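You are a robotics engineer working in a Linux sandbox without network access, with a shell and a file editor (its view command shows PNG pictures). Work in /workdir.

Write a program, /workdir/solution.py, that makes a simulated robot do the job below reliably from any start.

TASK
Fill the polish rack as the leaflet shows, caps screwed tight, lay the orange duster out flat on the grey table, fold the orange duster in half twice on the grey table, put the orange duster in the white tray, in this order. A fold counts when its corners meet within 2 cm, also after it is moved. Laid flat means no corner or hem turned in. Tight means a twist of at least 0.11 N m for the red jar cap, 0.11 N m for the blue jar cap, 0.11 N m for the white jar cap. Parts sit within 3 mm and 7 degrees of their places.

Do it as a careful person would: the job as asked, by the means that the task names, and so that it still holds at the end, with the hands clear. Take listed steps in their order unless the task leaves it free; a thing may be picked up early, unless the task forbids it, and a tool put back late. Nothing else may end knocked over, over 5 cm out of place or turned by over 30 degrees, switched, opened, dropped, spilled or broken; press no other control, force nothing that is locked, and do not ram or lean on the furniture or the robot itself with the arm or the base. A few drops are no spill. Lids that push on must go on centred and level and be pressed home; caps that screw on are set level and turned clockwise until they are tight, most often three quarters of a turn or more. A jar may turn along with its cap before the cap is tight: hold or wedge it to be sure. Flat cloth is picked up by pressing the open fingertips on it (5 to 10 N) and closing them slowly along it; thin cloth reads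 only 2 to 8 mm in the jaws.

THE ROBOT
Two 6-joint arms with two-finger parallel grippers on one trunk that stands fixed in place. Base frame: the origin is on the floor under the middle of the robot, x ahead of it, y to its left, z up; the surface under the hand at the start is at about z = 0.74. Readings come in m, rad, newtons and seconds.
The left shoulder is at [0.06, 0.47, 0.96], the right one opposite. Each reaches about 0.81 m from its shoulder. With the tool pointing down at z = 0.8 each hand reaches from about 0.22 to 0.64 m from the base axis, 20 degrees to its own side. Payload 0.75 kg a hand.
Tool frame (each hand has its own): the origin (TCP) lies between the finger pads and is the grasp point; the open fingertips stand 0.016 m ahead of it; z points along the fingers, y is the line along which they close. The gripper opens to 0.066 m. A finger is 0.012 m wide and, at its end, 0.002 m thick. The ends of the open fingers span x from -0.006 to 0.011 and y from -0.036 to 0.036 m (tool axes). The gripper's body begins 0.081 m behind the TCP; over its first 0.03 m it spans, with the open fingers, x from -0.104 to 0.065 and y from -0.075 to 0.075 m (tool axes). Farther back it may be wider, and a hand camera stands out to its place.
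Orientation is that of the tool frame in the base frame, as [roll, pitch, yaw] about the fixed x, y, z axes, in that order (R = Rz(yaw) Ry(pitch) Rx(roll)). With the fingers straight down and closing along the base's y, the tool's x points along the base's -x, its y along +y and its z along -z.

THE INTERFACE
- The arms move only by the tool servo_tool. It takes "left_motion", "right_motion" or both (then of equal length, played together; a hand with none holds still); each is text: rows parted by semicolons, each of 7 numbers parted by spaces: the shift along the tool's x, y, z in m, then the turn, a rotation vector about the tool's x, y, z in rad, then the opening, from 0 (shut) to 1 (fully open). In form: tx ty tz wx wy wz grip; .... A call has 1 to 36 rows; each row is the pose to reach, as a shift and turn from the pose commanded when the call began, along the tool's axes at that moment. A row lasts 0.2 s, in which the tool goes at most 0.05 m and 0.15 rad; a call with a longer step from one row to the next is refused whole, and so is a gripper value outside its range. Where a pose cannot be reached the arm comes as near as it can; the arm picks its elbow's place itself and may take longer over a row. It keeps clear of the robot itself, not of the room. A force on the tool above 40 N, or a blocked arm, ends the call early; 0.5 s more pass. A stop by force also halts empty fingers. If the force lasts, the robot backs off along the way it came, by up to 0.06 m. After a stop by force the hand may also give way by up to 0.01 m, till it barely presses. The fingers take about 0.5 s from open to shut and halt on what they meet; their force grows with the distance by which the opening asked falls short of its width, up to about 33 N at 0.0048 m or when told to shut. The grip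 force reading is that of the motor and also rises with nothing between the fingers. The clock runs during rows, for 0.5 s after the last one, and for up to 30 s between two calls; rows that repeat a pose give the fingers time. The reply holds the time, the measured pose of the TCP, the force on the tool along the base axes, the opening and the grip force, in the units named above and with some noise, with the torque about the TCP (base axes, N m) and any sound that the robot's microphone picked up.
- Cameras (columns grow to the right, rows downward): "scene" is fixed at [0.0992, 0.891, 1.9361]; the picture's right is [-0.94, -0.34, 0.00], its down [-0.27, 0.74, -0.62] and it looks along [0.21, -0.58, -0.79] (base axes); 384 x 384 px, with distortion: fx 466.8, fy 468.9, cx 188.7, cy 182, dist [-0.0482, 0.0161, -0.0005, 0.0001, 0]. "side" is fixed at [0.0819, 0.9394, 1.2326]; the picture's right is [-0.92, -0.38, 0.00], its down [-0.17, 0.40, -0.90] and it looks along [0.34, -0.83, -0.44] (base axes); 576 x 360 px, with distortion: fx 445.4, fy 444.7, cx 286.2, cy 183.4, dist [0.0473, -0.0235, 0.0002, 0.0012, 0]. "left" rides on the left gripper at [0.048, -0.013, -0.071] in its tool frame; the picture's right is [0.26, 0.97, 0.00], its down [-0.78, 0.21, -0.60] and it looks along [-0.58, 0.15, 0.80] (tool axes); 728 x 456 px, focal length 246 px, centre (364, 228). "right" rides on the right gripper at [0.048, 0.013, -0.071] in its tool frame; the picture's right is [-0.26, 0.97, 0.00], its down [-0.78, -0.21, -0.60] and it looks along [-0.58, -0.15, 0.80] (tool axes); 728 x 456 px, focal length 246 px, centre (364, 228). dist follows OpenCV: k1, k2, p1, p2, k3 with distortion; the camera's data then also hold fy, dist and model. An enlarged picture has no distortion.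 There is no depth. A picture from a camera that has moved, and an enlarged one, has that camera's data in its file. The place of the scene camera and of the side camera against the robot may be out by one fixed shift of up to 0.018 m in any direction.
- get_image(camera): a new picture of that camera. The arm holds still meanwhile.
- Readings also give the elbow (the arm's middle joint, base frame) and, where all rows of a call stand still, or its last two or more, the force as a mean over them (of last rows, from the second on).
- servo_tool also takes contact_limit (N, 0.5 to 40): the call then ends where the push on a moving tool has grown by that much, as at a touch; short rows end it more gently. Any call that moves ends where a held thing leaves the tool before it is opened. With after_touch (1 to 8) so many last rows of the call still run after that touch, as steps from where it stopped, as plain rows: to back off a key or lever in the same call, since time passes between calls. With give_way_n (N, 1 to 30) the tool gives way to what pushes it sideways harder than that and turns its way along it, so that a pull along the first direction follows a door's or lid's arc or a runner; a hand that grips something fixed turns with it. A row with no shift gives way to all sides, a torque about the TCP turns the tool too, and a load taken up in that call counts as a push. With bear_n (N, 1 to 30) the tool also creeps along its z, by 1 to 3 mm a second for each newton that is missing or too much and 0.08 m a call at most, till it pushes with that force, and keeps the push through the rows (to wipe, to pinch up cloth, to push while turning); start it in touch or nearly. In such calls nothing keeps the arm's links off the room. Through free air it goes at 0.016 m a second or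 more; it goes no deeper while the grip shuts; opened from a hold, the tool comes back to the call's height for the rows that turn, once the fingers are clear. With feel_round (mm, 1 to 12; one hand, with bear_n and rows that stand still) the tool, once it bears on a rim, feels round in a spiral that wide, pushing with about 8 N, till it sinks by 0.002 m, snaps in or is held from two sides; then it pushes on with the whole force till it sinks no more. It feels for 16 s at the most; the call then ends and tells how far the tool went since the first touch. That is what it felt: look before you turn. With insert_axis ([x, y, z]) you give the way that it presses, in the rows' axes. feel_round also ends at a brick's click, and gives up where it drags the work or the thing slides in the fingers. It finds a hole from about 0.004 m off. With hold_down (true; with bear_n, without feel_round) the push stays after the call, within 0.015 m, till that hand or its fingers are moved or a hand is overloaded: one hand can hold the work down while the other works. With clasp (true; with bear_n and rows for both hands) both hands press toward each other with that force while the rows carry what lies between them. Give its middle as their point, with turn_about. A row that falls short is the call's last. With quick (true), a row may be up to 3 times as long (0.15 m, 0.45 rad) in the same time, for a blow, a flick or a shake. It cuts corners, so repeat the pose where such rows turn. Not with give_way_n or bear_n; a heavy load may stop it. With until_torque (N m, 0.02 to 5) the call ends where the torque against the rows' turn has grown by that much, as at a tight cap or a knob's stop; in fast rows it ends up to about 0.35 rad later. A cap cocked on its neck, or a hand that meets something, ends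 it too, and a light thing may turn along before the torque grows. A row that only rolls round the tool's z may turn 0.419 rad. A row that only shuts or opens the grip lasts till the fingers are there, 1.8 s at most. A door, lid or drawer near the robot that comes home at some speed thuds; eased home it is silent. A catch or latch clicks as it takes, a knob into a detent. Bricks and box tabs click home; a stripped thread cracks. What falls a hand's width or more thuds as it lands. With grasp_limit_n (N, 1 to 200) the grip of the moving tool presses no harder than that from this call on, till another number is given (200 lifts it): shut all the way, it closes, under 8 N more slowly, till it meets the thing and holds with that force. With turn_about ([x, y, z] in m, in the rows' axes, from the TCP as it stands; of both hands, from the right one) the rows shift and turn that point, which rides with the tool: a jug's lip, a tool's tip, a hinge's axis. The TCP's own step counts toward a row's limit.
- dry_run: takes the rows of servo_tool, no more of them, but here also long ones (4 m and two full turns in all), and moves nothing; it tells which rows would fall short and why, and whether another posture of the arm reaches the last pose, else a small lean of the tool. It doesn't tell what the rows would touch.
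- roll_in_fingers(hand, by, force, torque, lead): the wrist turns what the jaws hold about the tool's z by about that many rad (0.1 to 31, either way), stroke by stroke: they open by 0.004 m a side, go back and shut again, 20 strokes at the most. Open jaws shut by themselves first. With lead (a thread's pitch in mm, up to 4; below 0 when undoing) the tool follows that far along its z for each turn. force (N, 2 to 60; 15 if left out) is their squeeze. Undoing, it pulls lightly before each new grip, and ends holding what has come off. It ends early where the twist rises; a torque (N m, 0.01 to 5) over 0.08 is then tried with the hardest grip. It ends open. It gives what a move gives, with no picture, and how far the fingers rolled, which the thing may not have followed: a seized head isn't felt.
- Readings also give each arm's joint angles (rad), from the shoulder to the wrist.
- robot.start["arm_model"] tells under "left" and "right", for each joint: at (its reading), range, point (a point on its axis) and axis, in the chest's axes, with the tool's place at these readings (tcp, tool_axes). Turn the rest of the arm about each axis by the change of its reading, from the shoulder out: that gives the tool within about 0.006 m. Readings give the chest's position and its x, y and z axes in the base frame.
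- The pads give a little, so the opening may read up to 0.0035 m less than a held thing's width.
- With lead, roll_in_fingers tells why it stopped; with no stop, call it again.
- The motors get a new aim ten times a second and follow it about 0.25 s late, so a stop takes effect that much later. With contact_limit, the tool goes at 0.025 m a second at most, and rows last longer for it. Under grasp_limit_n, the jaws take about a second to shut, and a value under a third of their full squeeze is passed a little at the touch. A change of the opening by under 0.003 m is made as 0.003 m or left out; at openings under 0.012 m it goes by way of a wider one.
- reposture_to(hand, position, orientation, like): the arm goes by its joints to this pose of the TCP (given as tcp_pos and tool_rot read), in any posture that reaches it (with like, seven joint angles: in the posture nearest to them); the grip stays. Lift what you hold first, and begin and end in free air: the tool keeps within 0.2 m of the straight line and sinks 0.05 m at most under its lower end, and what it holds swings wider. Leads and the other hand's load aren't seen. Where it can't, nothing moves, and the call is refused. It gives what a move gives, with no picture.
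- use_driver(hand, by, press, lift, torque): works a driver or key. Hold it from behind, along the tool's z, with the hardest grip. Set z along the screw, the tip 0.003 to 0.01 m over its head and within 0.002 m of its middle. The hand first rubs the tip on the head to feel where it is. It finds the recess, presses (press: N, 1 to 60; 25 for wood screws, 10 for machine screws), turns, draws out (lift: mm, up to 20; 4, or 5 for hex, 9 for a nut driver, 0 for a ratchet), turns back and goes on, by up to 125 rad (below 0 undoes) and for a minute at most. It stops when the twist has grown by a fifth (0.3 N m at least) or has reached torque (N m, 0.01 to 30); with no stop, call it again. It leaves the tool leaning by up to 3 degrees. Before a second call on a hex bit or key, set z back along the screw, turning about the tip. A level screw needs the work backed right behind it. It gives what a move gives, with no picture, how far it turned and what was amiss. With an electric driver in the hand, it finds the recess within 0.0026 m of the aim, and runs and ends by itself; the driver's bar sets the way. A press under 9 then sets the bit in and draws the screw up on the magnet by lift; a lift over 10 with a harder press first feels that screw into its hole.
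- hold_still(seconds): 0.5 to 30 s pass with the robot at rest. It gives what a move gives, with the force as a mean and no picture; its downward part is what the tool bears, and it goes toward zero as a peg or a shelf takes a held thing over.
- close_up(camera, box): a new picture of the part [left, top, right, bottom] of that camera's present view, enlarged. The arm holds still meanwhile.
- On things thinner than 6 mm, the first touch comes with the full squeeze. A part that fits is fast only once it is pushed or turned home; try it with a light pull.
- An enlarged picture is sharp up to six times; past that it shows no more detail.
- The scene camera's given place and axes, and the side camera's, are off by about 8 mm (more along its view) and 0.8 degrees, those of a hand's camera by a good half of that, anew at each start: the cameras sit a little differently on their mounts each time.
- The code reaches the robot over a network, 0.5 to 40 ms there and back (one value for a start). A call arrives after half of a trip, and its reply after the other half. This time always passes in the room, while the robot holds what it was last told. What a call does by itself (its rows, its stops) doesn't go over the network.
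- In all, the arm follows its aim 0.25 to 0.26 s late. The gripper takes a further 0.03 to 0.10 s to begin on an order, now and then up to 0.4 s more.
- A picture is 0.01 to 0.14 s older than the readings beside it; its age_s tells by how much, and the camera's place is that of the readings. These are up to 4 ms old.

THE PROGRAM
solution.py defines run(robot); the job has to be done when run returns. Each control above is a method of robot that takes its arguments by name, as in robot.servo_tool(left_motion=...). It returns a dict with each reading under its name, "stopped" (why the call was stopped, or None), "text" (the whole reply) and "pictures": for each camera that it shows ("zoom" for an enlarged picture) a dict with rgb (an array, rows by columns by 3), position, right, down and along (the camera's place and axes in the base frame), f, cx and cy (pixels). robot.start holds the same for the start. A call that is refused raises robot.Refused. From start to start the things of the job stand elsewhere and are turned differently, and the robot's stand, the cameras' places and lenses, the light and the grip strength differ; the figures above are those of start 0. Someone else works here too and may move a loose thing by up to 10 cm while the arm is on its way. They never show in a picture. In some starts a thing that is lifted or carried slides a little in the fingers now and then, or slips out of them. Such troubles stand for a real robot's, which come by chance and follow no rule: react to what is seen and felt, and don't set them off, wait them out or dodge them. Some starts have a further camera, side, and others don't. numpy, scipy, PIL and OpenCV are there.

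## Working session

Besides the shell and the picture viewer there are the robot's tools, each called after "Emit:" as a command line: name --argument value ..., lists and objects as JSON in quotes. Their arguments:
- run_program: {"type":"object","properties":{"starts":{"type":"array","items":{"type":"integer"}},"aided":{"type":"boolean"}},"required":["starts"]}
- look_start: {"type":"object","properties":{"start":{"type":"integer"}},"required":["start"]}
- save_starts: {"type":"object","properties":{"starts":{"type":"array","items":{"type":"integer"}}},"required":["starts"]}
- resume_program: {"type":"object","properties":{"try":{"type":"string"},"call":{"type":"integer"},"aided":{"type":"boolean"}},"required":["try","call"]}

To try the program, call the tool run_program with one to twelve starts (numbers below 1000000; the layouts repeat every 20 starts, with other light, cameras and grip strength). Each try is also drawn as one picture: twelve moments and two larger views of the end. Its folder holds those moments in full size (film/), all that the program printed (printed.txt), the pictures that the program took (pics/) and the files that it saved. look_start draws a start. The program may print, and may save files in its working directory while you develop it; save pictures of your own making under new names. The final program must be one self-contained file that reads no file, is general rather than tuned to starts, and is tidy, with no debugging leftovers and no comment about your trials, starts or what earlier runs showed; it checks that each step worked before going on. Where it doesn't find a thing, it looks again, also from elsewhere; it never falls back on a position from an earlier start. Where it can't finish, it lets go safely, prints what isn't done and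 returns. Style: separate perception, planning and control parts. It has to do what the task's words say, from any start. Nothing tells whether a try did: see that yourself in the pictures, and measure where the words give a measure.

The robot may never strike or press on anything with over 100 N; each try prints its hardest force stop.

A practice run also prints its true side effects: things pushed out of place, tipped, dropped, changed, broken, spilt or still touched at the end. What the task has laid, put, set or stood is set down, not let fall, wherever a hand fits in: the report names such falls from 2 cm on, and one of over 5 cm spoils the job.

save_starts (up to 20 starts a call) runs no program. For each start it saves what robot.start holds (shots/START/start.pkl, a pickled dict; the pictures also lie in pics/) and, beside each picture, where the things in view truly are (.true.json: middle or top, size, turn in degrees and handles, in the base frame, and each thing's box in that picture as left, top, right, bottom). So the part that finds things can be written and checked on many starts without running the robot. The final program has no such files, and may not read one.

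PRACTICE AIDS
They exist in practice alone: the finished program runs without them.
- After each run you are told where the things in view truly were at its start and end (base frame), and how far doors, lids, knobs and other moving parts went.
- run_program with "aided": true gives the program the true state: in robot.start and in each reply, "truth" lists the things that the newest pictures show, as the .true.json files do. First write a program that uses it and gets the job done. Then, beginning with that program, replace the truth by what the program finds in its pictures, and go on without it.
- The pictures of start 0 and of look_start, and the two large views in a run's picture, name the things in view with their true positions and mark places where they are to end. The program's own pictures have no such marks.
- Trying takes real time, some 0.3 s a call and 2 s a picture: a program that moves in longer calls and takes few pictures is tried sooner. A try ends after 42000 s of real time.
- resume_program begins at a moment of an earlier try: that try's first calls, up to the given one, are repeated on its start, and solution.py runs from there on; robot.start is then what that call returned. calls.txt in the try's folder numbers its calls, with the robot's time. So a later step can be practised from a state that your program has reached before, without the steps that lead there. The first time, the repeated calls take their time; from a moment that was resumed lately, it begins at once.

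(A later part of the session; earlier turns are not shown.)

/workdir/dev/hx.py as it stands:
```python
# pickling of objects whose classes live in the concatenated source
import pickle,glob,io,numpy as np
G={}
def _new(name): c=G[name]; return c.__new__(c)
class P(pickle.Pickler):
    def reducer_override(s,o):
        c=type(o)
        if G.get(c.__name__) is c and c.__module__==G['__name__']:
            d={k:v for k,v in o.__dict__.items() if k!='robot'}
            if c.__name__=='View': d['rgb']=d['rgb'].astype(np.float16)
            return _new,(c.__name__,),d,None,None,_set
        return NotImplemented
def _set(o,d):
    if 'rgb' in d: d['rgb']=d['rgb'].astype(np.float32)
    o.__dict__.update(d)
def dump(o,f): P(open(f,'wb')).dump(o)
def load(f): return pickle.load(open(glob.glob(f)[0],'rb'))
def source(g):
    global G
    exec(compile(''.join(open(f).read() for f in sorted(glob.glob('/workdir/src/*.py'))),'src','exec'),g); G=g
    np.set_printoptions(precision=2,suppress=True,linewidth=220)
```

```bash
cd /workdir && cat src/b_control.py src/g_cloth.py src/f_table.py
```

```text
# ======================================================================================
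# Control
# ======================================================================================

JOINTS = [0, 1, 3, 4, 5, 6]
FRICTION = np.array([2.0, 15.0, 6.5, 1.5, 3.0, 2.0]) / 1000
ROW_SECONDS = 0.2
MOST_ROWS = 27


class Arm:
    """One arm's kinematics, its calibration and its latest readings."""

    def __init__(self, side, start):
        model = start["arm_model"][side]
        points = np.array(model["point"])[JOINTS] + start["chest position"]
        self.side = side
        self.sense = np.sign(model["axis"][0][2])
        self.shoulder = points[1]
        self.upper = norm(points[2] - points[1])
        self.fore = norm(points[4] - points[2])
        self.hand = norm(np.add(model["tcp"], start["chest position"]) - points[4])
        self.crook = angle_between(points[2] - points[1], Z) * np.sign(points[2][0] - points[1][0]) - model["at"][1]
        self.low, self.high = np.array(model["range"])[JOINTS].T + [[0.04], [-0.04]]
        self.low[2], self.low[4] = self.crook + 0.3, 0.15
        self.errors = np.zeros(15)
        self.lag, self.friction, self.reversals = np.zeros(6), FRICTION, np.zeros(6)
        self.read(start)
        self.grip = min(1.0, self.opening / FULL_OPENING)
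        self.mount = inv(self.reported) @ camera_pose(start["pictures"][side])

    def read(self, reply):
        turn = Rotation.from_euler("xyz", reply[self.side + "_tool_rot"]).as_matrix()
        self.reported = pose(turn, reply[self.side + "_tcp_pos"])
        self.joints = self.inverse(self.reported)
        self.opening = reply[self.side + "_opening"]
        self.force = np.array(reply[self.side + "_ft_force"])
        self.twist = reply[self.side + "_moment"][2]

    def forward(self, q):
        waist = rot(self.sense * q[0] * Z)
        elbow = self.shoulder + waist @ rot((q[1] + self.crook) * Y) @ Z * self.upper
        forearm = waist @ rot((q[1] + q[2]) * Y)
        tool = forearm @ rot(self.sense * q[3] * Z) @ rot(q[4] * Y) @ rot(self.sense * q[5] * Z)
        return pose(tool, elbow + forearm[:, 2] * self.fore + tool[:, 2] * self.hand)

    def inverse(self, frame):
        wrist = frame[:3, 3] - self.hand * frame[:3, 2] - self.shoulder
        cosine = (wrist @ wrist - self.upper ** 2 - self.fore ** 2) / (2 * self.upper * self.fore)
        bend = np.arccos(np.clip(cosine, -1, 1))
        rise = angle_between(wrist, Z) - np.arctan2(self.fore * np.sin(bend), self.upper + self.fore * np.cos(bend))
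        rest = (rot(bearing(wrist) * Z) @ rot((rise + bend) * Y)).T @ frame[:3, :3]
        return np.array([self.sense * bearing(wrist), rise - self.crook, bend + self.crook,
                         self.sense * bearing(rest[:, 2]), angle_between(rest[:, 2], Z),
                         self.sense * np.arctan2(rest[2, 1], -rest[2, 0])])

    def true_tool(self, joints, errors):
        """The errors are six joint offsets, a shift of the whole arm and a twist of the camera's mount."""
        return shifted(self.forward(joints + errors[:6]), errors[6:9])

    def true_mount(self, errors):
        return nudge(errors[9:]) @ self.mount

    @property
    def tool(self):
        return self.true_tool(self.joints, self.errors)

    def solve(self, frame):
        """The joint readings at which the tool truly has this pose."""
        return self.inverse(shifted(frame, -self.errors[6:9])) - self.errors[:6]

    def reaches(self, frame, margin=0.05):
        joints = self.solve(frame)
        return bool(np.all(joints > self.low + margin) and np.all(joints < self.high - margin)
                    and abs(joints[3]) < 1.7)

    def bearing_to(self, point):
        return bearing(np.asarray(point)[:2] - self.shoulder[:2])

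    def route(self, frames, count):
        """Joint readings for `count` even steps along straight lines through the frames."""
        frames = [self.tool, *frames]
        rolls = [self.solve(frame)[5] for frame in frames]
        route = []
        for progress in np.linspace(0, len(frames) - 1, count + 1)[1:]:
            k = min(int(progress), len(frames) - 2)
            a, b, share = frames[k], frames[k + 1], progress - k
            turn = rot(rotvec(turning(a[:3, 2], b[:3, 2])) * share) @ a[:3, :3]
            joints = self.solve(pose(turn, a[:3, 3] + share * (b[:3, 3] - a[:3, 3])))
            joints[5] = rolls[k] + share * (rolls[k + 1] - rolls[k])
            route.append(np.clip(joints, self.low, self.high))
        return np.array(route)

    def rows_for_one_call(self, route):
        """How much of a route fits in one call, whose rows must neither turn too far nor need too much halving."""
        turns = [self.forward(joints)[:3, :3] for joints in [self.joints, *route[:MOST_ROWS]]]
        whole, steps = (norm([rotvec(a.T @ b) for a, b in pairs]) for pairs in (itertools.product(turns[:1], turns[1:]), zip(turns, turns[1:])))
        rows = np.cumsum(2 ** np.ceil(np.log2(np.maximum(steps / 0.135, 1))))
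        return max(1, int(np.sum((np.maximum.accumulate(whole) < 2.0) & (rows <= MOST_ROWS))))

    def lead(self, route):
        """How far each command has to run ahead of the route to overcome the joints' friction."""
        resting = np.abs(route - self.joints).max(axis=0) < 0.0003
        lag, leads = np.where(resting, np.clip(self.lag, -self.friction / 2, self.friction / 2), self.lag), []
        for step in np.diff(np.vstack([self.joints, route]), axis=0):
            lag = np.clip(lag + step * self.friction / 0.0008, -self.friction, self.friction)
            leads.append(lag)
        return np.array(leads)

    def note_arrival(self, start, former_lag, goal, lead):
        """Corrects the lag after a free move, and learns the friction from short moves in which a joint turned back."""
        short = np.abs(goal - start).max() < 0.12
        if short:
            turned_back = former_lag * lead < -0.3 * self.friction ** 2
            self.reversals = self.reversals + turned_back
            gain = turned_back * np.maximum(0.15, 1 / (1.5 + self.reversals))
            overshoot = (self.joints - goal) * np.sign(lead)
            self.friction = np.clip(self.friction - gain * overshoot, 0.001, 2 * FRICTION + 0.003)
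        expected = np.clip(np.where(np.abs(self.joints - start) > 0.003, np.sign(lead), self.lag), -self.friction, self.friction)
        self.lag = expected + 0.25 * short * (self.lag - expected)

    def aimed(self, point, target, way):
        """The pose that has a point of the tool at the target, after a shift along the way and a swing across it.

        The swing is left to the wrist, which has less friction than the shoulder and the elbow.
        """
        joints = self.solve(shifted(self.tool, (target - apply(self.tool, point)) @ way * way))
        bend = joints[2] - self.joints[2]
        if abs(bend) < 0.014:
            joints += bend * np.array([0, 0.5, -1, 0, 0.5, 0])
        return self.swung(self.true_tool(joints, self.errors), point, target)

    def swung(self, frame, point, target):
        """A pose turned about the wrist so that a point of the tool lies in line with the target."""
        here, wrist = apply(frame, [point, -self.hand * Z])
        swing = turning(here - wrist, target - wrist)
        return pose(swing, wrist - swing @ wrist) @ frame


class Body:
    """Both arms: turns poses into the robot's calls and keeps the readings up to date."""

    def __init__(self, robot):
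        self.robot = robot
        self.left, self.right = self.arms = [Arm(side, robot.start) for side in ("left", "right")]

    def call(self, control, **arguments):
        try:
            reply = getattr(self.robot, control)(**arguments)
        except self.robot.Refused as refusal:
            raise Setback(f"{control} was refused: {refusal}") from refusal
        if "left_tcp_pos" in reply:
            for arm in self.arms:
                arm.read(reply)
        return reply

    def servo(self, rows, **options):
        """Plays rows of seven numbers, given for each arm; steps that are too long are halved."""
        tables = np.array([[[0, 0, 0, 0, 0, 0, arm.grip], *table] for arm, table in rows.items()])
        while True:
            steps = np.diff(tables, axis=1)
            long = np.flatnonzero(np.any((norm(steps[..., :3]) > 0.049) | (norm(steps[..., 3:6]) > 0.147), axis=0))
            if not len(long):
                break
            tables = np.insert(tables, long + 1, tables[:, long] + steps[:, long] / 2, axis=1)
        motions = {arm.side + "_motion": "; ".join(" ".join(f"{value:.5f}" for value in row) for row in table[1:])
                   for arm, table in zip(rows, tables)}
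        aims = [arm.inverse(arm.forward(arm.joints + arm.lag) @ nudge(table[-1])) for arm, table in zip(rows, tables)]
        reply = self.call("servo_tool", **motions, **options)
        for arm, table, aim in zip(rows, tables, aims):
            arm.grip, arm.lag = table[-1, 6], np.zeros(6) if reply["stopped"] else wrap(aim - arm.joints)
        return reply

    def play(self, routes, grip=None, rest=0, pressing=False, **options):
        """Follows joint routes; returns why the robot stopped early, if it did."""
        while len(next(iter(routes.values()))):
            count = min(arm.rows_for_one_call(route) for arm, route in routes.items())
            rows, moves = {}, {}
            for arm, route in routes.items():
                leads = arm.lead(route[:count])
                origin = inv(arm.forward(arm.joints + arm.lag))
                steps = [origin @ arm.forward(joints) for joints in route[:count] + leads]
                steps += steps[-1:] * (rest if count == len(route) else 0)
                rows[arm] = [[*step[:3, 3], *rotvec(step[:3, :3]), arm.grip if grip is None else grip] for step in steps]
                moves[arm] = arm.joints, arm.lag, route[count - 1], leads[-1]
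            stopped = self.servo(rows, **options)["stopped"]
            if stopped:
                return stopped
            for arm in [] if pressing else routes:
                arm.note_arrival(*moves[arm])
            routes = {arm: route[count:] for arm, route in routes.items()}
        return None

    def follow(self, paths, speed=0.19, turn_rate=0.6, **options):
        """Takes each arm through its list of poses, all arms in step."""
        count = 1
        for arm, frames in paths.items():
            if not all(arm.reaches(frame, margin=-0.02) for frame in frames):
                raise Setback(f"the {arm.side} hand cannot reach {np.round(frames[-1][:3, 3], 3)}")
            tools = [arm.forward(joints) for joints in [arm.joints, *arm.route(frames, 6 * len(frames))]]
            for a, b in zip(tools, tools[1:]):
                seconds = max(norm(b[:3, 3] - a[:3, 3]) / speed, norm(rotvec(a[:3, :3].T @ b[:3, :3])) / turn_rate)
                count = max(count, int(np.ceil(6 * seconds / ROW_SECONDS)))
        count *= len(frames)
        return self.play({arm: arm.route(frames, count) for arm, frames in paths.items()}, **options)

    def move(self, goals, **options):
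        return self.follow({arm: [frame] for arm, frame in goals.items()}, **options)

    def line_up(self, arm, point, target, way, within=0.0008):
        """Brings a point of the tool onto the line that runs along the way through the target."""
        for _ in range(4):
            miss = target - apply(arm.tool, point)
            across = miss - miss @ way * way
            if norm(across) < within:
                return
            self.move({arm: arm.aimed(point, target - miss + across, way)}, rest=1)

    def creep(self, arm, point, target, way, gaps):
        """Takes a point of the tool along the way to a target, pausing at the gaps; returns how far it fell short."""
        for gap in gaps:
            if (target - apply(arm.tool, point)) @ way > gap + 0.001:
                self.move({arm: arm.aimed(point, target - gap * way, way)}, speed=0.03, rest=1)
            if (target - apply(arm.tool, point)) @ way > gap + 0.007:
                break
        return (target - apply(arm.tool, point)) @ way

    def stir_down(self, arm, point, target):
        """Lowers a point of the tool to a target in small circles, so that it does not stick on a chamfer."""
        start, goal = arm.joints, arm.solve(arm.aimed(point, target, -Z))
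        route = []
        for k, share in enumerate(np.linspace(0, 1, MOST_ROWS - 1)[1:]):
            frame = arm.true_tool(start + share * (goal - start), arm.errors)
            offset = 0.0018 * heading(0.4 * np.pi * k) * (share < 1)
            route.append(arm.solve(arm.swung(frame, point, apply(frame, point) + offset)))
        self.play({arm: np.array(route)}, rest=1, pressing=True)
        return (apply(arm.tool, point) - target)[2]

    def warm_up(self, arm):
        """Moves to and fro a little, from which the arm learns its joints' friction."""
        for shift in [[0.006, 0.008, 0.012], [-0.006, -0.008, -0.012]] * 3:
            self.move({arm: shifted(arm.tool, shift)}, speed=0.03, rest=1)

    def feel_in(self, arm):
        """Presses straight down and feels round until the held thing sinks into the hole under it."""
        axis = [float(value) for value in -arm.reported[2, :3]]
        self.servo({arm: [[0, 0, 0, 0, 0, 0, arm.grip]] * 3}, bear_n=6, feel_round=3, insert_axis=axis)
        arm.lag = np.zeros(6)

    def roll(self, arm, angle, lead=0.0, pace=0.14, **options):
        """Rolls the tool clockwise, advancing by `lead` for each radian; returns whether the robot stopped it."""
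        angles = np.linspace(0, angle, int(abs(angle) / pace) + 2)[1:]
        return bool(self.servo({arm: [[0, 0, lead * turn, 0, 0, turn, arm.grip] for turn in angles]}, **options)["stopped"])

    def set_grip(self, arms, opening, rows=2, **options):
        """Moves only the fingers, to an opening in metres."""
        grip = float(np.clip(opening / FULL_OPENING, 0, 1))
        return self.servo({arm: [[0, 0, 0, 0, 0, 0, grip]] * rows for arm in arms}, **options)

    def look(self, arm, points=None, margin=0.02):
        """A picture from the hand's camera, enlarged round the points if any are given."""
        if points is None:
            picture = self.call("get_image", camera=arm.side)["pictures"][arm.side]
        else:
            box = zoom_box(arm.tool @ arm.true_mount(arm.errors), points, margin)
            picture = self.call("close_up", camera=arm.side, box=box)["pictures"]["zoom"]
        return View(picture, arm)


# ======================================================================================
# Perception: the duster
# ======================================================================================

SIDE = 0.27
THICKNESS = 0.004
STEP = 0.002


def orangeness(colours, white):
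    """Above zero for the duster's colour, below it for everything else."""
    red, green, blue = np.moveaxis(colours / white + 0.01, -1, 0)
    return np.minimum(np.log(red / green) - 0.31, np.log(green / blue) - 0.12)


def evenly_spaced(outline):
    """A closed outline, smoothed, running anticlockwise in steps of STEP."""
    if np.cross(outline, np.roll(outline, -1, axis=0))[:, 2].sum() < 0:
        outline = outline[::-1]
    outline = np.mean([np.roll(outline, shift, axis=0) for shift in range(-2, 3)], axis=0)
    way = np.r_[0, np.cumsum(norm(np.diff(outline, axis=0)))]
    return np.column_stack([np.interp(np.arange(0, way[-1] + STEP / 2, STEP), way, values) for values in outline.T])


class Spread:
    """The duster's outline, as far as all the views agree on it."""

    def __init__(self, views, z=TABLE + THICKNESS):
        self.chart = chart = Chart((0.15, -0.7), (0.85, 0.6), z, 0.0015)
        seen = np.array([view.sees(chart.points, 0.02) for view in views])
        orange = np.array([orangeness(view.colours(chart.points), view.white()) > 0 for view in views]) & seen
        mask = (orange.any(axis=0) & (orange == seen).all(axis=0)).astype(np.uint8)
        mask = cv2.morphologyEx(cv2.morphologyEx(mask, cv2.MORPH_CLOSE, np.ones((3, 3))), cv2.MORPH_OPEN, np.ones((3, 3)))
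        contours, _ = cv2.findContours(mask, cv2.RETR_EXTERNAL, cv2.CHAIN_APPROX_NONE)
        contour = max(contours, key=cv2.contourArea, default=np.zeros((1, 1, 2), np.int32))
        self.area = cv2.contourArea(contour) * chart.cell ** 2
        self.outline = evenly_spaced(chart.place(contour[:, 0]))
        self.mask = cv2.drawContours(np.zeros_like(mask), [contour], -1, 1, cv2.FILLED)
        self.centre = chart.points[self.mask > 0].mean(axis=0)
        blind = cv2.dilate((~seen.any(axis=0)).astype(np.uint8), np.ones((7, 7)))
        self.unseen = self.outline[pixels(blind, chart.cells(self.outline) + 0.5) > 0]

    def at(self, index):
        return self.outline[np.asarray(index) % len(self.outline)]

    def angles(self, reach):
        """The outline's inner angle at each of its points, measured over `reach` steps to either side."""
        ahead, behind = (np.roll(self.outline, shift, axis=0) - self.outline for shift in (-reach, reach))
        return (bearing(behind.T) - bearing(ahead.T)) % (2 * np.pi)

    def tips(self):
        """The outline's sharp points: their indices, and how much each looks like a corner of the duster."""
        near, middle, far = (self.angles(reach) for reach in (8, 14, 20))
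        sharpness = near + middle
        sharpest = np.min([np.roll(sharpness, shift) for shift in range(-10, 11)], axis=0)
        found = np.flatnonzero((sharpness == sharpest) & (middle < 2.3))
        misfit = ((near - 1.75) / 0.5) ** 2 + ((middle - 1.65) / 0.45) ** 2 + ((far - 1.6) / 0.5) ** 2
        return found, np.exp(-misfit[found] / 2)

    def inward(self, index):
        return unit(np.cross(Z, self.at(index + 5) - self.at(index - 5)))

    def axis(self, direction):
        """The way along a side of a squarish outline that is nearest to a direction."""
        angle = np.radians(cv2.minAreaRect(self.outline[:, :2].astype(np.float32))[2])
        return heading(bearing(direction) + wrap(angle - bearing(direction), np.pi / 2))

    def corners(self):
        """The far left, far right, near left and near right corners of a squarish outline."""
        ahead = self.axis(X)
        return self.outline[[np.argmax(self.outline @ (a * ahead + b * np.cross(Z, ahead))) for a in (1, -1) for b in (1, -1)]]

    def edge(self, point, inward):
        """Where the outline crosses the line through a point near it."""
        offsets = (self.outline - point) * [1, 1, 0]
        near = (norm(np.cross(offsets, inward)) < 0.006) & (norm(offsets) < 0.04)
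        if not near.any():
            raise Setback("the duster's edge is not where it should be")
        return self.outline[near].mean(axis=0)

    def is_rectangle(self, depth, width, tolerance):
        far_left, far_right, near_left, near_right = self.corners()
        spans = [far_left - near_left, far_right - near_right, far_left - far_right, near_left - near_right,
                 far_left - near_right, far_right - near_left]
        wanted = np.repeat([depth, width, np.hypot(depth, width)], 2)
        return not len(self.unseen) and np.all(np.abs(norm(spans) - wanted) < tolerance) and self.area > 0.94 * depth * width

    def left_end(self, expected):
        """The far left corner of the duster folded once, and the way its far hem runs into it; None if it does not show."""
        index = np.argmax(self.outline @ (X + Y) - 9 * (norm((self.outline - expected)[:, :2]) > 0.06))
        far_hem, left_hem = self.at(index - np.arange(8, 40)), self.at(index + np.arange(8, 50))
        onward, nearward = unit(far_hem[:8].mean(axis=0) - far_hem[-8:].mean(axis=0)), unit(left_hem[-8:].mean(axis=0) - left_hem[:8].mean(axis=0))
        if (norm((self.at(index) - expected)[:2]) > 0.06 or abs(onward @ nearward) > 0.25
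                or norm(self.unseen - self.at(index)).min(initial=1) < 0.06):
            return None
        onward = unit(0.4 * onward + 0.6 * np.cross(nearward, Z))
        far = np.cross(onward, Z)
        return np.median(left_hem[:20] @ onward) * onward + np.median(far_hem[:15] @ far) * far + self.outline[0, 2] * Z, onward

    def handle(self, index, corner):
        """Where the inner fingertip lands for a pinch at a corner or a hem, the way inward, and its leeway."""
        inward = unit(unit(self.at(index + 12) - self.at(index)) + unit(self.at(index - 12) - self.at(index))) if corner else self.inward(index)
        return at_height(self.at(index) + (0.031 if corner else 0.024) * inward, TABLE), inward, 0.95 if corner else 0.6

    def handle_pairs(self):
        """Pairs of places that may lie on one hem, the likeliest first.

        Each comes with its merit and with how far apart the hands may draw it. The first place is a corner.
        """
        (indices, likeness), found = self.tips(), []
        likeness = 0.1 + 0.9 * likeness
        for a, b in itertools.combinations(range(len(indices)), 2):
            chord, steps = norm(self.at(indices[a]) - self.at(indices[b])), indices[b] - indices[a]
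            way = STEP * min(steps, len(self.outline) - steps)
            merit = likeness[a] * likeness[b] * (0.6 + 0.4 * np.exp(-((way - SIDE) / 0.03) ** 2)) * np.interp(chord, [0.1, 0.15, 0.28, 0.3], [0, 1, 1, 0.1])
            if merit > 0:
                found.append((merit, [self.handle(indices[k], True) for k in (a, b)], 0.22 if merit > 0.2 else chord - 0.02))
        for k, sense in itertools.product(range(len(indices)), (1, -1)):
            for steps in range(20, 132, 2):
                stretch = self.at(indices[k] + sense * np.arange(steps + 1)) - self.at(indices[k])
                if norm(np.cross(stretch, unit(stretch[-1]))).max() > 0.008:
                    break
            if steps * STEP > 0.14:
                handles = [self.handle(indices[k], True), self.handle(indices[k] + sense * (steps - 14), False)]
                found.append((0.5 * likeness[k] * steps * STEP / SIDE, handles, 0))
        return sorted(found, key=lambda pair: -pair[0])


# ======================================================================================
# Perception: the dish, the tray and the free part of the table
# ======================================================================================

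def tray_pattern(name, size, radius, insets, turns, likeness):
    bend = [radius * heading(angle) for angle in np.linspace(0, 2 * np.pi, 16, endpoint=False) + np.pi / 16]
    rims = [np.array([point + np.sign(point) * [size[0] / 2 - radius - inset, size[1] / 2 - radius - inset, 0] + size[2] * Z
                      for point in bend]) for inset in insets]
    return Pattern(name, size, Shape([], rims, 0.003), along_outline(rectangle(0, 0, *size), sum(size[:2]) / 3)[0], turns, likeness)


DISH = tray_pattern("dish", (0.21, 0.24, 0.03), 0.016, [0.0021], 2, lambda red, green, blue: np.clip(4 * (blue - red) / (blue + red), 0, 1))
TRAY = tray_pattern("tray", (0.215, 0.215, 0.025), 0.008, [0, 0.004], 4,
                    lambda red, green, blue: np.clip(6 * (np.minimum(red, blue) - 1), -0.5, 1))


def find_tray(view, pattern, place, reach):
    """The pose of the dish or the tray within reach of a place, or None."""
    floor = np.vstack([along_outline(pattern.box(-inset)[:4], 0.01)[0] for inset in (0.02, 0.035, 0.05)]) + 0.004 * Z
    for guess in pattern.guesses(view, at_height(place, TABLE), reach):
        fit = fit_shape([view], pattern.shape, guess, (0.008, 0.005, 0.003), (0.03, 0.03, 1e-4, 1e-4, 1e-4, 0.2))
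        points = apply(fit.frame, floor)
        colours, white = view.colours(points[view.sees(points)]), view.white()
        colours = colours[orangeness(colours, white) < 0] / white + 0.03
        if fit.visible > 0.6 and fit.matched > 0.2 and len(colours) > 30 and np.median(pattern.likeness(*colours.T)) > 0.4:
            return fit.frame
    return None


def bare_run(view, start, direction):
    """How far bare table stretches from a point, as the median over some lines side by side; None if out of sight."""
    steps = np.arange(0, 0.45, 0.002)
    lines = start + steps[:, None] * direction + np.linspace(-0.04, 0.04, 9)[:, None, None] * np.cross(Z, direction)
    seen = view.sees(lines)
    ends = np.argmin(seen & np.all(np.abs(view.tints(lines)) < [0.12, 0.12, 0.45], axis=-1), axis=1)
    sure = seen[np.arange(len(ends)), np.minimum(ends + 3, len(steps) - 1)] & (ends > 0)
    return np.median(steps[ends[sure]]) if sure.sum() > 3 else None
```

```bash
cd /workdir && cat src/k_rack_job.py src/h_plan.py; cat dev/harness.py
```

```text
SAFE_HEIGHT = MAT + 0.085
FULL_FORCE = 200
# With this grip the pads slip on a cap once it is well past tight.
CAP_FORCE = 17
POCKET_DEPTH = RACK_TOP - RACK_FLOOR
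STROKE_START, STROKE_END = 2.6, -2.1


class RackWork:
    """Fills the rack with the left hand."""

    def __init__(self, bench):
        self.bench, self.body, self.arm = bench, bench.body, bench.body.left
        self.parts = leaflet_parts()
        self.seated = []
        self.ground = bench.rack @ pose(position=[-0.11, 0.03, 0.02])
        self.grip = self.taken_from = None

    def seat(self, part, depth=CAP_SET):
        rise = JAR.size[2] - depth if part.form is CAP else 0
        return self.bench.rack @ pose(position=[POCKET_X, POCKETS[part.pocket], RACK_FLOOR + rise])

    def obstacles(self, but):
        boxes = [(self.bench.rack, RACK_SIZE)]
        for part in self.parts:
            if part is not but and part.frame is not None:
                boxes += solid_boxes(part.form, self.seat(part, CAP_TIGHT) if part in self.seated else part.frame)
        return boxes

    def rise(self):
        """Lifts the hand clear of everything on the mat."""
        lift = SAFE_HEIGHT - apply(self.arm.tool, PAD)[2]
        if lift > 0.004:
            self.body.move({self.arm: nearest_reachable(self.arm, shifted(self.arm.tool, lift * Z))}, speed=0.12)

    def register_rack(self, view):
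        """Takes the rack's pose from a view; tells whether the view showed it."""
        contents = [apply(inv(self.bench.rack) @ self.seat(part, CAP_TIGHT), part.form.points) for part in self.seated]
        rack = refit_rack(view, self.bench.rack, contents)
        if rack is not None:
            self.bench.rack = rack
            for points in contents:
                view.hide(apply(rack, points))
        return rack is not None

    def survey(self, wanted):
        """Finds the rack and the loose parts, looking farther and from other sides until the wanted part shows."""
        self.rise()
        for widen, sides in ((0, (0.0, 2.2, -2.2)), (0.08, (3.1, 1.5, -1.5)), (0.16, (0.7, -0.7, 2.6))):
            ground = apply(self.ground, along_outline(rectangle(0, 0, 0.28 + widen, 0.36 + widen, 0), 0.06)[0])
            views = []
            for side in sides:
                self.body.move({self.arm: vantage(self.arm, ground, heading(side))}, grip=1, rest=2)
                views.append(self.body.look(self.arm, ground, 0.03))
            if not any([self.register_rack(view) for view in views[::-1]]):
                self.bench.search_rack(self.arm)
            taken = [apply(self.bench.rack, RACK_OUTLINE)]
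            for part in self.parts:
                if part not in self.seated:
                    part.frame = find_part(views, part, ground.mean(axis=0), 0.28, taken)
                    taken += [] if part.frame is None else [apply(part.frame, part.form.points)]
            if wanted.frame is not None:
                return
        raise Setback(f"the {wanted.name} was not found")

    def hover_over(self, part):
        """Brings the open hand over the part and looks, until the part stands where the hand expects it."""
        for _ in range(5):
            grip = choose_grip(self.arm, part, self.seat(part), self.obstacles(part))
            taking = part.frame @ grip.tool
            hover = shifted(taking, -taking[:3, 2] * (SAFE_HEIGHT - apply(taking, PAD)[2]))
            self.rise()
            self.body.move({self.arm: nearest_reachable(self.arm, hover)}, grip=1, rest=2)
            view = self.body.look(self.arm, apply(part.frame, part.form.points), 0.02)
            fit = best_pose([view], part.form, [part.frame], part.frame, tilt=0.01)
            if fit.matched < 0.6 or fit.visible < 0.4:
                self.survey(part)
                continue
            moved, part.frame = norm(fit.frame[:3, 3] - part.frame[:3, 3]), fit.frame
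            if moved < 0.01:
                return grip
        raise Setback(f"the {part.name} could not be made out")

    def take(self, part, grip):
        """Grips the part and lifts it a little."""
        taking = part.frame @ grip.tool
        gap = max(part.form.size[2] - part.form.shoulder - 0.008, 0) + part.form.bite + 0.005
        target, way = apply(taking, PAD), taking[:3, 2]
        self.body.move({self.arm: shifted(taking, -(gap + 0.006) * way)}, speed=0.1, grip=grip.opening / FULL_OPENING)
        self.body.creep(self.arm, PAD, target, way, [gap])
        self.body.line_up(self.arm, PAD, target, way, within=0.0012)
        if self.body.creep(self.arm, PAD, target, way, [0.55 * gap, 0.004, 0, 0]) > 0.004:
            raise Setback(f"the fingers met something on their way to the {part.name}")
        self.body.line_up(self.arm, PAD, target, way, within=0.0012)
        self.body.set_grip([self.arm], 0, grasp_limit_n=CAP_FORCE if part.form is CAP else FULL_FORCE)
        self.grip = Grip(inv(squared_in_jaws(inv(self.arm.tool) @ part.frame, grip)), grip.width, grip.opening)
        self.check_hold(part)
        self.taken_from = self.arm.tool
        self.body.move({self.arm: shifted(self.arm.tool, 0.014 * Z)}, speed=0.06, rest=1)
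        self.see_in_hand(part)

    def check_hold(self, part):
        if not -0.005 < self.arm.opening - self.grip.width < 0.004:
            raise Setback(f"the {part.name} is not between the fingers")

    def see_in_hand(self, part):
        """Measures how the part sits in the fingers."""
        self.check_hold(part)
        expected = self.arm.tool @ inv(self.grip.tool)
        view = self.body.look(self.arm, apply(expected, part.form.points), 0.008)
        fit = fit_in_hand(view, part.form, expected)
        if fit.matched < 0.6:
            raise Setback(f"the {part.name} sits askew in the fingers")
        self.grip.tool = inv(fit.frame) @ view.tool

    def cross_to(self, part, goal):
        """Carries the part over to a pose of the tool, as low as is safe."""
        outline = [along_outline(rectangle(0, 0, *part.form.size[:2], z), 0.008)[0] for z in (0, 0.015)]
        way = lowest_crossing(self.arm, goal, apply(inv(self.grip.tool), np.vstack(outline)), self.obstacles(part))
        if self.body.move({self.arm: way[0]}, speed=0.1) or self.body.follow({self.arm: way[1:]}, speed=0.1):
            raise Setback(f"the way with the {part.name} was cut short")

    def carry(self, part, depth):
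        """Holds the part over its seat and looks at both, until neither has shifted; returns the seat's pose."""
        for _ in range(4):
            cost, seat = choose_turn(self.arm, part.form, self.seat(part), self.grip, self.arm.joints[5], self.obstacles(part))
            if cost == np.inf:
                raise Setback(f"the {part.name} cannot be set into its place as it is held")
            turn, goal = inv(self.seat(part)) @ seat, shifted(seat @ self.grip.tool, (depth + 0.014) * Z)
            self.cross_to(part, goal)
            self.body.move({self.arm: shifted(goal, -0.004 * Z)}, speed=0.08, rest=2)
            self.see_in_hand(part)
            view = self.body.look(self.arm)
            view.hide(apply(view.tool @ inv(self.grip.tool), part.form.points))
            if not self.register_rack(view):
                raise Setback("the rack is not where it was")
            seat = self.seat(part) @ turn
            miss = inv(seat) @ self.arm.tool @ inv(self.grip.tool)
            if norm(miss[:2, 3]) < 0.008 and np.all(np.abs(rotvec(miss[:3, :3])) < [0.05, 0.05, 1 if part.form is CAP else 0.03]):
                return seat
        raise Setback(f"the {part.name} cannot be brought over its place")

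    def lower(self, part, seat, depth):
        """Lowers the held part in, feeling for the way where it catches; tells whether it is then seen to sit."""
        foot, target = inv(self.grip.tool)[:3, 3], seat[:3, 3]
        twist = rotvec(seat[:3, :3] @ self.grip.tool[:3, :3] @ self.arm.tool[:3, :3].T)[2]
        if part.form is not CAP and abs(twist) > 0.008:
            self.body.roll(self.arm, -twist)
        self.body.creep(self.arm, foot, target, -Z, [depth + 0.006, depth + 0.003, depth + 0.003])
        self.body.line_up(self.arm, foot, target - 0.0005 * X, -Z)
        if self.body.stir_down(self.arm, foot, target + max(depth - 0.007, 0) * Z - 0.0005 * X) > 0.003:
            self.body.feel_in(self.arm)
        if self.body.creep(self.arm, foot, target, -Z, [0.003, -0.001]) > 0.55 * depth:
            return False
        return fit_in_seat(self.body.look(self.arm, apply(seat, part.form.points), 0.012), part, seat) is not None

    def set_in(self, part):
        depth = CAP_SET if part.form is CAP else POCKET_DEPTH
        for _ in range(4):
            seat = self.carry(part, depth)
            if self.lower(part, seat, depth):
                self.taken_from = None
                return
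            self.body.move({self.arm: shifted(seat @ self.grip.tool, (depth + 0.014) * Z)}, speed=0.05, rest=1)
            self.see_in_hand(part)
        raise Setback(f"the {part.name} does not go into its place")

    def grip_cap_anew(self, cap, turned):
        """Opens the fingers, rolls the wrist back and grips the cap squarely."""
        self.body.set_grip([self.arm], CAP.size[0] + 0.011)
        target = apply(self.seat(cap), (CAP.size[2] - CAP.bite + 0.001 - min(turned * THREAD_LEAD, CAP_TIGHT - CAP_SET)) * Z)
        tool = pose(downward(self.arm.bearing_to(target) + STROKE_START), target + FINGERTIP * Z)
        for _ in range(4):
            if norm(self.arm.tool[:3, 3] - tool[:3, 3]) > 0.003 or angle_between(self.arm.tool[:3, 2], -Z) > 0.035:
                self.body.move({self.arm: shifted(tool, 0.005 * Z)}, turn_rate=0.72)
                self.body.creep(self.arm, FINGERTIP * Z, target, -Z, [0, 0])
            while self.arm.joints[5] < STROKE_START - 0.3:
                self.body.roll(self.arm, max(self.arm.joints[5] - STROKE_START, -1.7))
            self.body.line_up(self.arm, FINGERTIP * Z, target, -Z)
            if norm(apply(self.arm.tool, FINGERTIP * Z) - target) < 0.003:
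                break
        self.body.set_grip([self.arm], 0, grasp_limit_n=CAP_FORCE + max(0.0, turned - 12))
        if abs(self.arm.opening - CAP.size[0]) > 0.004:
            raise Setback(f"the {cap.name} is not on its jar")

    def tighten(self):
        """Turns on in small steps; tells whether the cap then resists as a tight one does.

        The wrist's readings include its friction, so the marks lie well above the twist that is asked for.
        """
        readings = []
        for _ in range(8):
            self.body.roll(self.arm, 0.1)
            readings.append(self.arm.twist)
            if len(readings) > 1 and (readings[-1] > 0.29 or sum(readings[-3:]) > 0.65):
                return True
        return np.mean(readings[-4:]) > 0.17

    def screw_tight(self, cap, held_true):
        """Turns the cap stroke by stroke until it is tight."""
        turned = 0.0
        while turned < 20:
            if not held_true or self.arm.joints[5] < STROKE_END + 0.3:
                self.grip_cap_anew(cap, turned)
            held_true, start = True, self.arm.joints[5]
            stopped = self.body.roll(self.arm, min(start - STROKE_END, 1.7), THREAD_LEAD, 0.14 if turned < 7 else 0.08, until_torque=0.12)
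            if abs(self.arm.opening - CAP.size[0]) > 0.004:
                raise Setback(f"the fingers slipped off the {cap.name}")
            if (stopped or self.arm.twist > 0.14) and self.tighten():
                return
            turned += start - self.arm.joints[5]
        raise Setback(f"the {cap.name} does not get tight")

    def let_go(self, part):
        """Opens the fingers and lifts the hand away; a part that is not in its place is first put back."""
        if self.taken_from is not None and self.arm.opening > 0.012:
            self.cross_to(part, shifted(self.taken_from, 0.018 * Z))
            points = apply(inv(self.grip.tool), part.form.points)
            lowest = points[np.argmin(points @ self.taken_from[2, :3])]
            ground = at_height(apply(self.taken_from, lowest), apply(part.frame, part.form.points)[:, 2].min())
            self.body.creep(self.arm, lowest, ground, -Z, [0.006, 0.001])
        self.taken_from = None
        self.body.set_grip([self.arm], self.arm.opening + 0.008)
        if apply(self.arm.tool, PAD)[2] < SAFE_HEIGHT - 0.02:
            self.body.move({self.arm: shifted(self.arm.tool, -0.028 * self.arm.tool[:3, 2])}, speed=0.08)
        self.rise()

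    def height_over_seat(self, part):
        """Looks at the part's place; returns how high over its seat the part stands there, or None if it does not."""
        self.body.set_grip([self.arm], FULL_OPENING)
        for side in (None, 3.1, 0.0):
            if side is not None:
                self.body.move({self.arm: vantage(self.arm, apply(self.bench.rack, RACK_OUTLINE), heading(side))}, rest=2)
            if self.register_rack(self.body.look(self.arm)):
                seat = self.seat(part, CAP_TIGHT)
                frame = fit_in_seat(self.body.look(self.arm, apply(seat, part.form.points), 0.015), part, seat)
                if frame is not None:
                    part.frame = frame
                    return (inv(seat) @ frame)[2, 3]
        part.frame = None
        return None

    def put_in(self, part):
        on_jar = False
        for _ in range(6):
            tight = part.form is not CAP
            try:
                if not on_jar:
                    if part.frame is None:
                        self.survey(part)
                    self.take(part, self.hover_over(part))
                    self.set_in(part)
                if part.form is CAP:
                    held = inv(self.grip.tool)
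                    self.screw_tight(part, not on_jar and angle_between(held[:3, 2], -Z) < 0.06 and norm(held[:2, 3]) < 0.002)
                    tight = True
            except Setback as setback:
                print(f"Trying again, as {setback}.")
            self.let_go(part)
            height = self.height_over_seat(part)
            if tight and height is not None and height < 0.002:
                self.seated.append(part)
                return
            on_jar = part.form is CAP and height is not None
        raise Setback(f"the {part.name} would not go into its place")

    def fill(self):
        self.body.move({self.arm: nearest_reachable(self.arm, pose(downward(), apply(self.bench.rack, [-0.02, 0, 0.12])))})
        self.body.warm_up(self.arm)
        for part in self.parts:
            self.put_in(part)
# ======================================================================================
# Planning
# ======================================================================================

SIGHT_LINE = unit(np.array([-0.23, 0.0, 1.0]))


def parking(arm):
    """Where a hand waits, high up and to its own side."""
    place = arm.shoulder + [0.22, -0.06 * arm.sense, 0.1]
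    return pose(downward(arm.bearing_to(place)), place)


def looking_at(arm, target, turn, distance):
    """The tool pose of this orientation whose camera has the target in clear view past the fingers."""
    eye = arm.true_mount(arm.errors)[:3, 3]
    return pose(turn, target - turn @ (eye + SIGHT_LINE * distance))


def sight_test(arm):
    """A function that tells which points the camera would see from a tool pose, past the open fingers."""
    mount = arm.true_mount(arm.errors)
    clear = cv2.erode(clear_of_fingers(mount, FULL_OPENING), np.ones((21, 21)))

    def in_sight(frame, points):
        columns, rows = np.clip(pinhole(frame @ mount, points), 0, PICTURE - 1).astype(int).T
        return clear[rows, columns] > 0

    return in_sight


def vantage(arm, points, side=None):
    """A pose from which the camera sees the points, from near by and steeply above, or from the given side."""
    centre, in_sight, options = np.mean(points, axis=0), sight_test(arm), []
    home = arm.bearing_to(centre)
    for lean, swing, roll, distance in itertools.product(np.arange(-0.3, 0.8, 0.12), (-0.8, 0, 0.8),
                                                         np.linspace(-1.6, 1.6, 9), (0.17, 0.22, 0.28, 0.35, 0.42)):
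        frame = looking_at(arm, centre, downward(home + roll, lean, home + swing), distance)
        if frame[2, 3] > TABLE + 0.11 and frame[0, 3] > 0.2 and arm.reaches(frame):
            rays = unit(apply(frame, arm.mount[:3, 3]) - points)
            steepness = rays[:, 2] if side is None else np.maximum(rays @ unit(Z + 0.6 * side), 0)
            options.append((np.mean(in_sight(frame, points) * steepness ** 1.5) - 0.4 * distance - 0.02 * abs(roll), frame))
    if not options:
        raise Setback(f"the {arm.side} hand cannot get a view of {np.round(centre, 2)}")
    return max(options, key=lambda option: option[0])[1]


def calibration_poses(arm, pattern, frame, count):
    """Poses that see the pattern and differ as much as possible in every joint."""
    centre, in_sight, options = frame[:3, 3], sight_test(arm), []
    marks = apply(frame, pattern.shape.edges(Z)[0][::12])
    steepest = 0.45 if norm(centre - arm.shoulder) < 0.7 else 0.8
    low, high = ([0.22, -0.55], [centre[0], 0.15]) if pattern is RACK else ([centre[0] - 0.08, -0.1], [centre[0] + 0.15, 0.15])
    draws = np.random.default_rng(0).uniform([*low, 0.14, -1.7, 0, -np.pi], [*high, 0.42, 1.7, steepest, np.pi], (12000, 6))
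    for x, y, height, roll, lean, toward in draws:
        place = np.array([x, centre[1] + y, TABLE + height])
        tool = pose(downward(arm.bearing_to(place) + roll, lean, toward), place)
        if angle_between(place - centre, Z) < 1.0 and in_sight(tool, marks).mean() > 0.85 and arm.reaches(tool, 0.1):
            joints = arm.solve(tool)
            if abs(joints[3]) < 0.9 and 0.4 < joints[4] < 1.9:
                options.append((tool, joints * [2, 1.5, 1, 1.5, 1, 1], norm(place - centre) + 0.08))
    if len(options) < count:
        raise Setback(f"the {arm.side} hand cannot get the {pattern.name} into view")
    nearest = min(distance for _, _, distance in options)
    postures = np.array([posture for _, posture, _ in options])
    merit = np.array([(nearest / distance) ** 0.7 for _, _, distance in options])
    chosen = [int(np.argmin(norm(postures - postures.mean(axis=0))))]
    while len(chosen) < count:
        chosen.append(int(np.argmax(merit * norm(postures[:, None] - postures[chosen]).min(axis=1))))
    tour = chosen[:1]
    while len(tour) < count:
        tour.append(min(set(chosen) - set(tour), key=lambda k: norm(postures[k] - postures[tour[-1]])))
    return [options[k][0] for k in tour]


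import sys,time,os; sys.path.insert(0,'/workdir/dev')
import hx; hx.G=globals()
np.set_printoptions(precision=1,suppress=True,linewidth=220)
class D: n=0; clock=0; truth={}; t0=time.time(); f=open('out.txt','w'); reply=None; verbose=False; nv=0
def say(*a): print('[%d %.0fs/%.0f]'%(D.n,D.clock,time.time()-D.t0),*a,file=D.f,flush=True)
def mm(x): return np.round(np.asarray(x)*1000,1)
def dg(x): return np.round(np.degrees(x),1)
def diff(A,B): return '%s %s'%(mm(A[:3,3]-B[:3,3]),dg(rotvec(A[:3,:3]@B[:3,:3].T)))
_call=Body.call
def call(s,control,**kw):
    D.n+=1; r=_call(s,control,**kw); D.clock=r.get('clock',D.clock)
    if 'left_tcp_pos' in r: D.reply=r
    for t in r.get('truth') or []: D.truth[t['name']]=t
    short=[k for k in r if 'short' in k]
    if r.get('stopped') or short or D.verbose: say('  call',control,{k:v for k,v in kw.items() if 'motion' not in k},r.get('stopped'),[(k,r[k]) for k in short])
    return r
Body.call=call
_play=Body.play
def play(s,routes,*a,**k):
    before={arm:(arm.joints.copy(),arm.lag.copy(),D.n) for arm in routes}; r=_play(s,routes,*a,**k)
    with open('moves.txt','a') as f:
        for arm,route in routes.items():
            if not r and not k.get('pressing') and D.n==before[arm][2]+1: print(int(arm.sense),*np.round(np.r_[before[arm][0],before[arm][1],route[-1],arm.joints,arm.lag,k.get('rest',0),len(route)],5),file=f)
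    return r
Body.play=play
_look=Body.look
os.makedirs('v',exist_ok=True)
def look(s,*a,**k):
    v=_look(s,*a,**k); v.n=D.n; hx.dump(v,'v/%04d.pkl'%D.n); return v
Body.look=look
def snap(body,cam='scene',at=None,rad=.25):
    """dev picture from a fixed camera"""
    p=D.cams.get(cam) or D.cams['scene']; cam=cam if cam in D.cams else 'scene'
    if at is None: r=body.call('get_image',camera=cam); im=r['pictures'][cam]['rgb']
    else:
        d=np.array(at)-p['position']; z=d@p['along']; c=np.array([p['f']*(d@p['right'])/z+p['cx'],p['f']*(d@p['down'])/z+p['cy']]); q=p['f']*rad/z; H,W=p['rgb'].shape[:2]
        try: r=body.call('close_up',camera=cam,box=[int(x) for x in (max(0,c[0]-q),max(0,c[1]-q*H/W),min(W,c[0]+q),min(H,c[1]+q*H/W))]); im=r['pictures']['zoom']['rgb']
        except Setback: return
    cv2.imwrite('v/%04d.png'%D.n,im[...,::-1])
def checkpoint(name,obj):
    hx.dump((obj,D.n,D.truth,D.cams),'ck_%s.pkl'%name); say('checkpoint',name,'at call',D.n)
def begin(robot):
    D.cams={k:v for k,v in robot.start['pictures'].items() if k in('scene','side')}
    for t in robot.start.get('truth') or []: D.truth[t['name']]=t
def restore(robot,run,name):
    obj,D.n,D.truth,D.cams=hx.load('/workdir/runs/%s*/ck_%s.pkl'%(run,name)); obj.body.robot=robot
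    for a in obj.body.arms: a.friction=getattr(a,'friction',FRICTION); a.reversals=getattr(a,'reversals',np.zeros(6))
    return obj
def watch(name,show,owner=None):
    f=getattr(owner,name) if owner else globals()[name]
    def g(*a,**k):
        try: r=f(*a,**k)
        except Setback as e: say(name,'Setback',e); raise
        say(name,show(r,*a,**k)); return r
    if owner: setattr(owner,name,g)
    else: globals()[name]=g
def cloth_truth():
    d=D.truth.get('orange duster',{}); return (mm(d.get('own_corners',0)).astype(int).tolist(),'top',d.get('top_z'),'open',d.get('lies_open'))
def chart_png(views,sp=None,lo=(.22,-.3),hi=(.75,.35),z=TABLE+.004,marks=()):
    ch=Chart(lo,hi,z,.001); im=np.zeros(ch.points.shape,np.float32)
    for v in views[::-1]: s=v.sees(ch.points); im[s]=(v.colours(ch.points)/v.white()*170)[s]
    im=np.clip(im,0,255).astype(np.uint8)
    if sp is not None: cv2.polylines(im,[ch.cells(sp.outline).astype(np.int32)],True,(0,255,0))
    for c in D.truth.get('orange duster',{}).get('own_corners',[]): cv2.circle(im,tuple(int(x) for x in ch.cells(c)),3,(0,0,255),-1)
    for c in marks: cv2.circle(im,tuple(int(x) for x in ch.cells(c)),4,(255,0,255),-1)
    cv2.imwrite('v/%04dc.png'%D.n,im.transpose(1,0,2)[::-1,::-1,::-1])
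def run(robot):
    import traceback
    try: main(robot)
    except BaseException as e: say('EXC',repr(e)[:300],[(f.name,f.lineno) for f in traceback.extract_tb(e.__traceback__) if f.name not in('g','run','call','play')][-5:])
def part_truth(name):
    return [t for k,t in D.truth.items() if k.split()[0]==name.split()[0] and ('jar' in k or 'block' in k)][0]
def seat_error(p):
    t=part_truth(p.name); r=D.truth['beech polish rack']; c=apply(inv(rack_pose(*r['centre'][:2],np.radians(r['yaw']+90))),t['centre'])
    return mm(c-[POCKET_X,POCKETS[p.pocket],RACK_FLOOR+p.form.size[2]/2]),t['yaw']-r['yaw'],t['tilt'],{k:v for k,v in t.items() if k not in('name','box','centre','size','yaw','tilt','foot_top_z')},r['centre'][:2],r['yaw']
```

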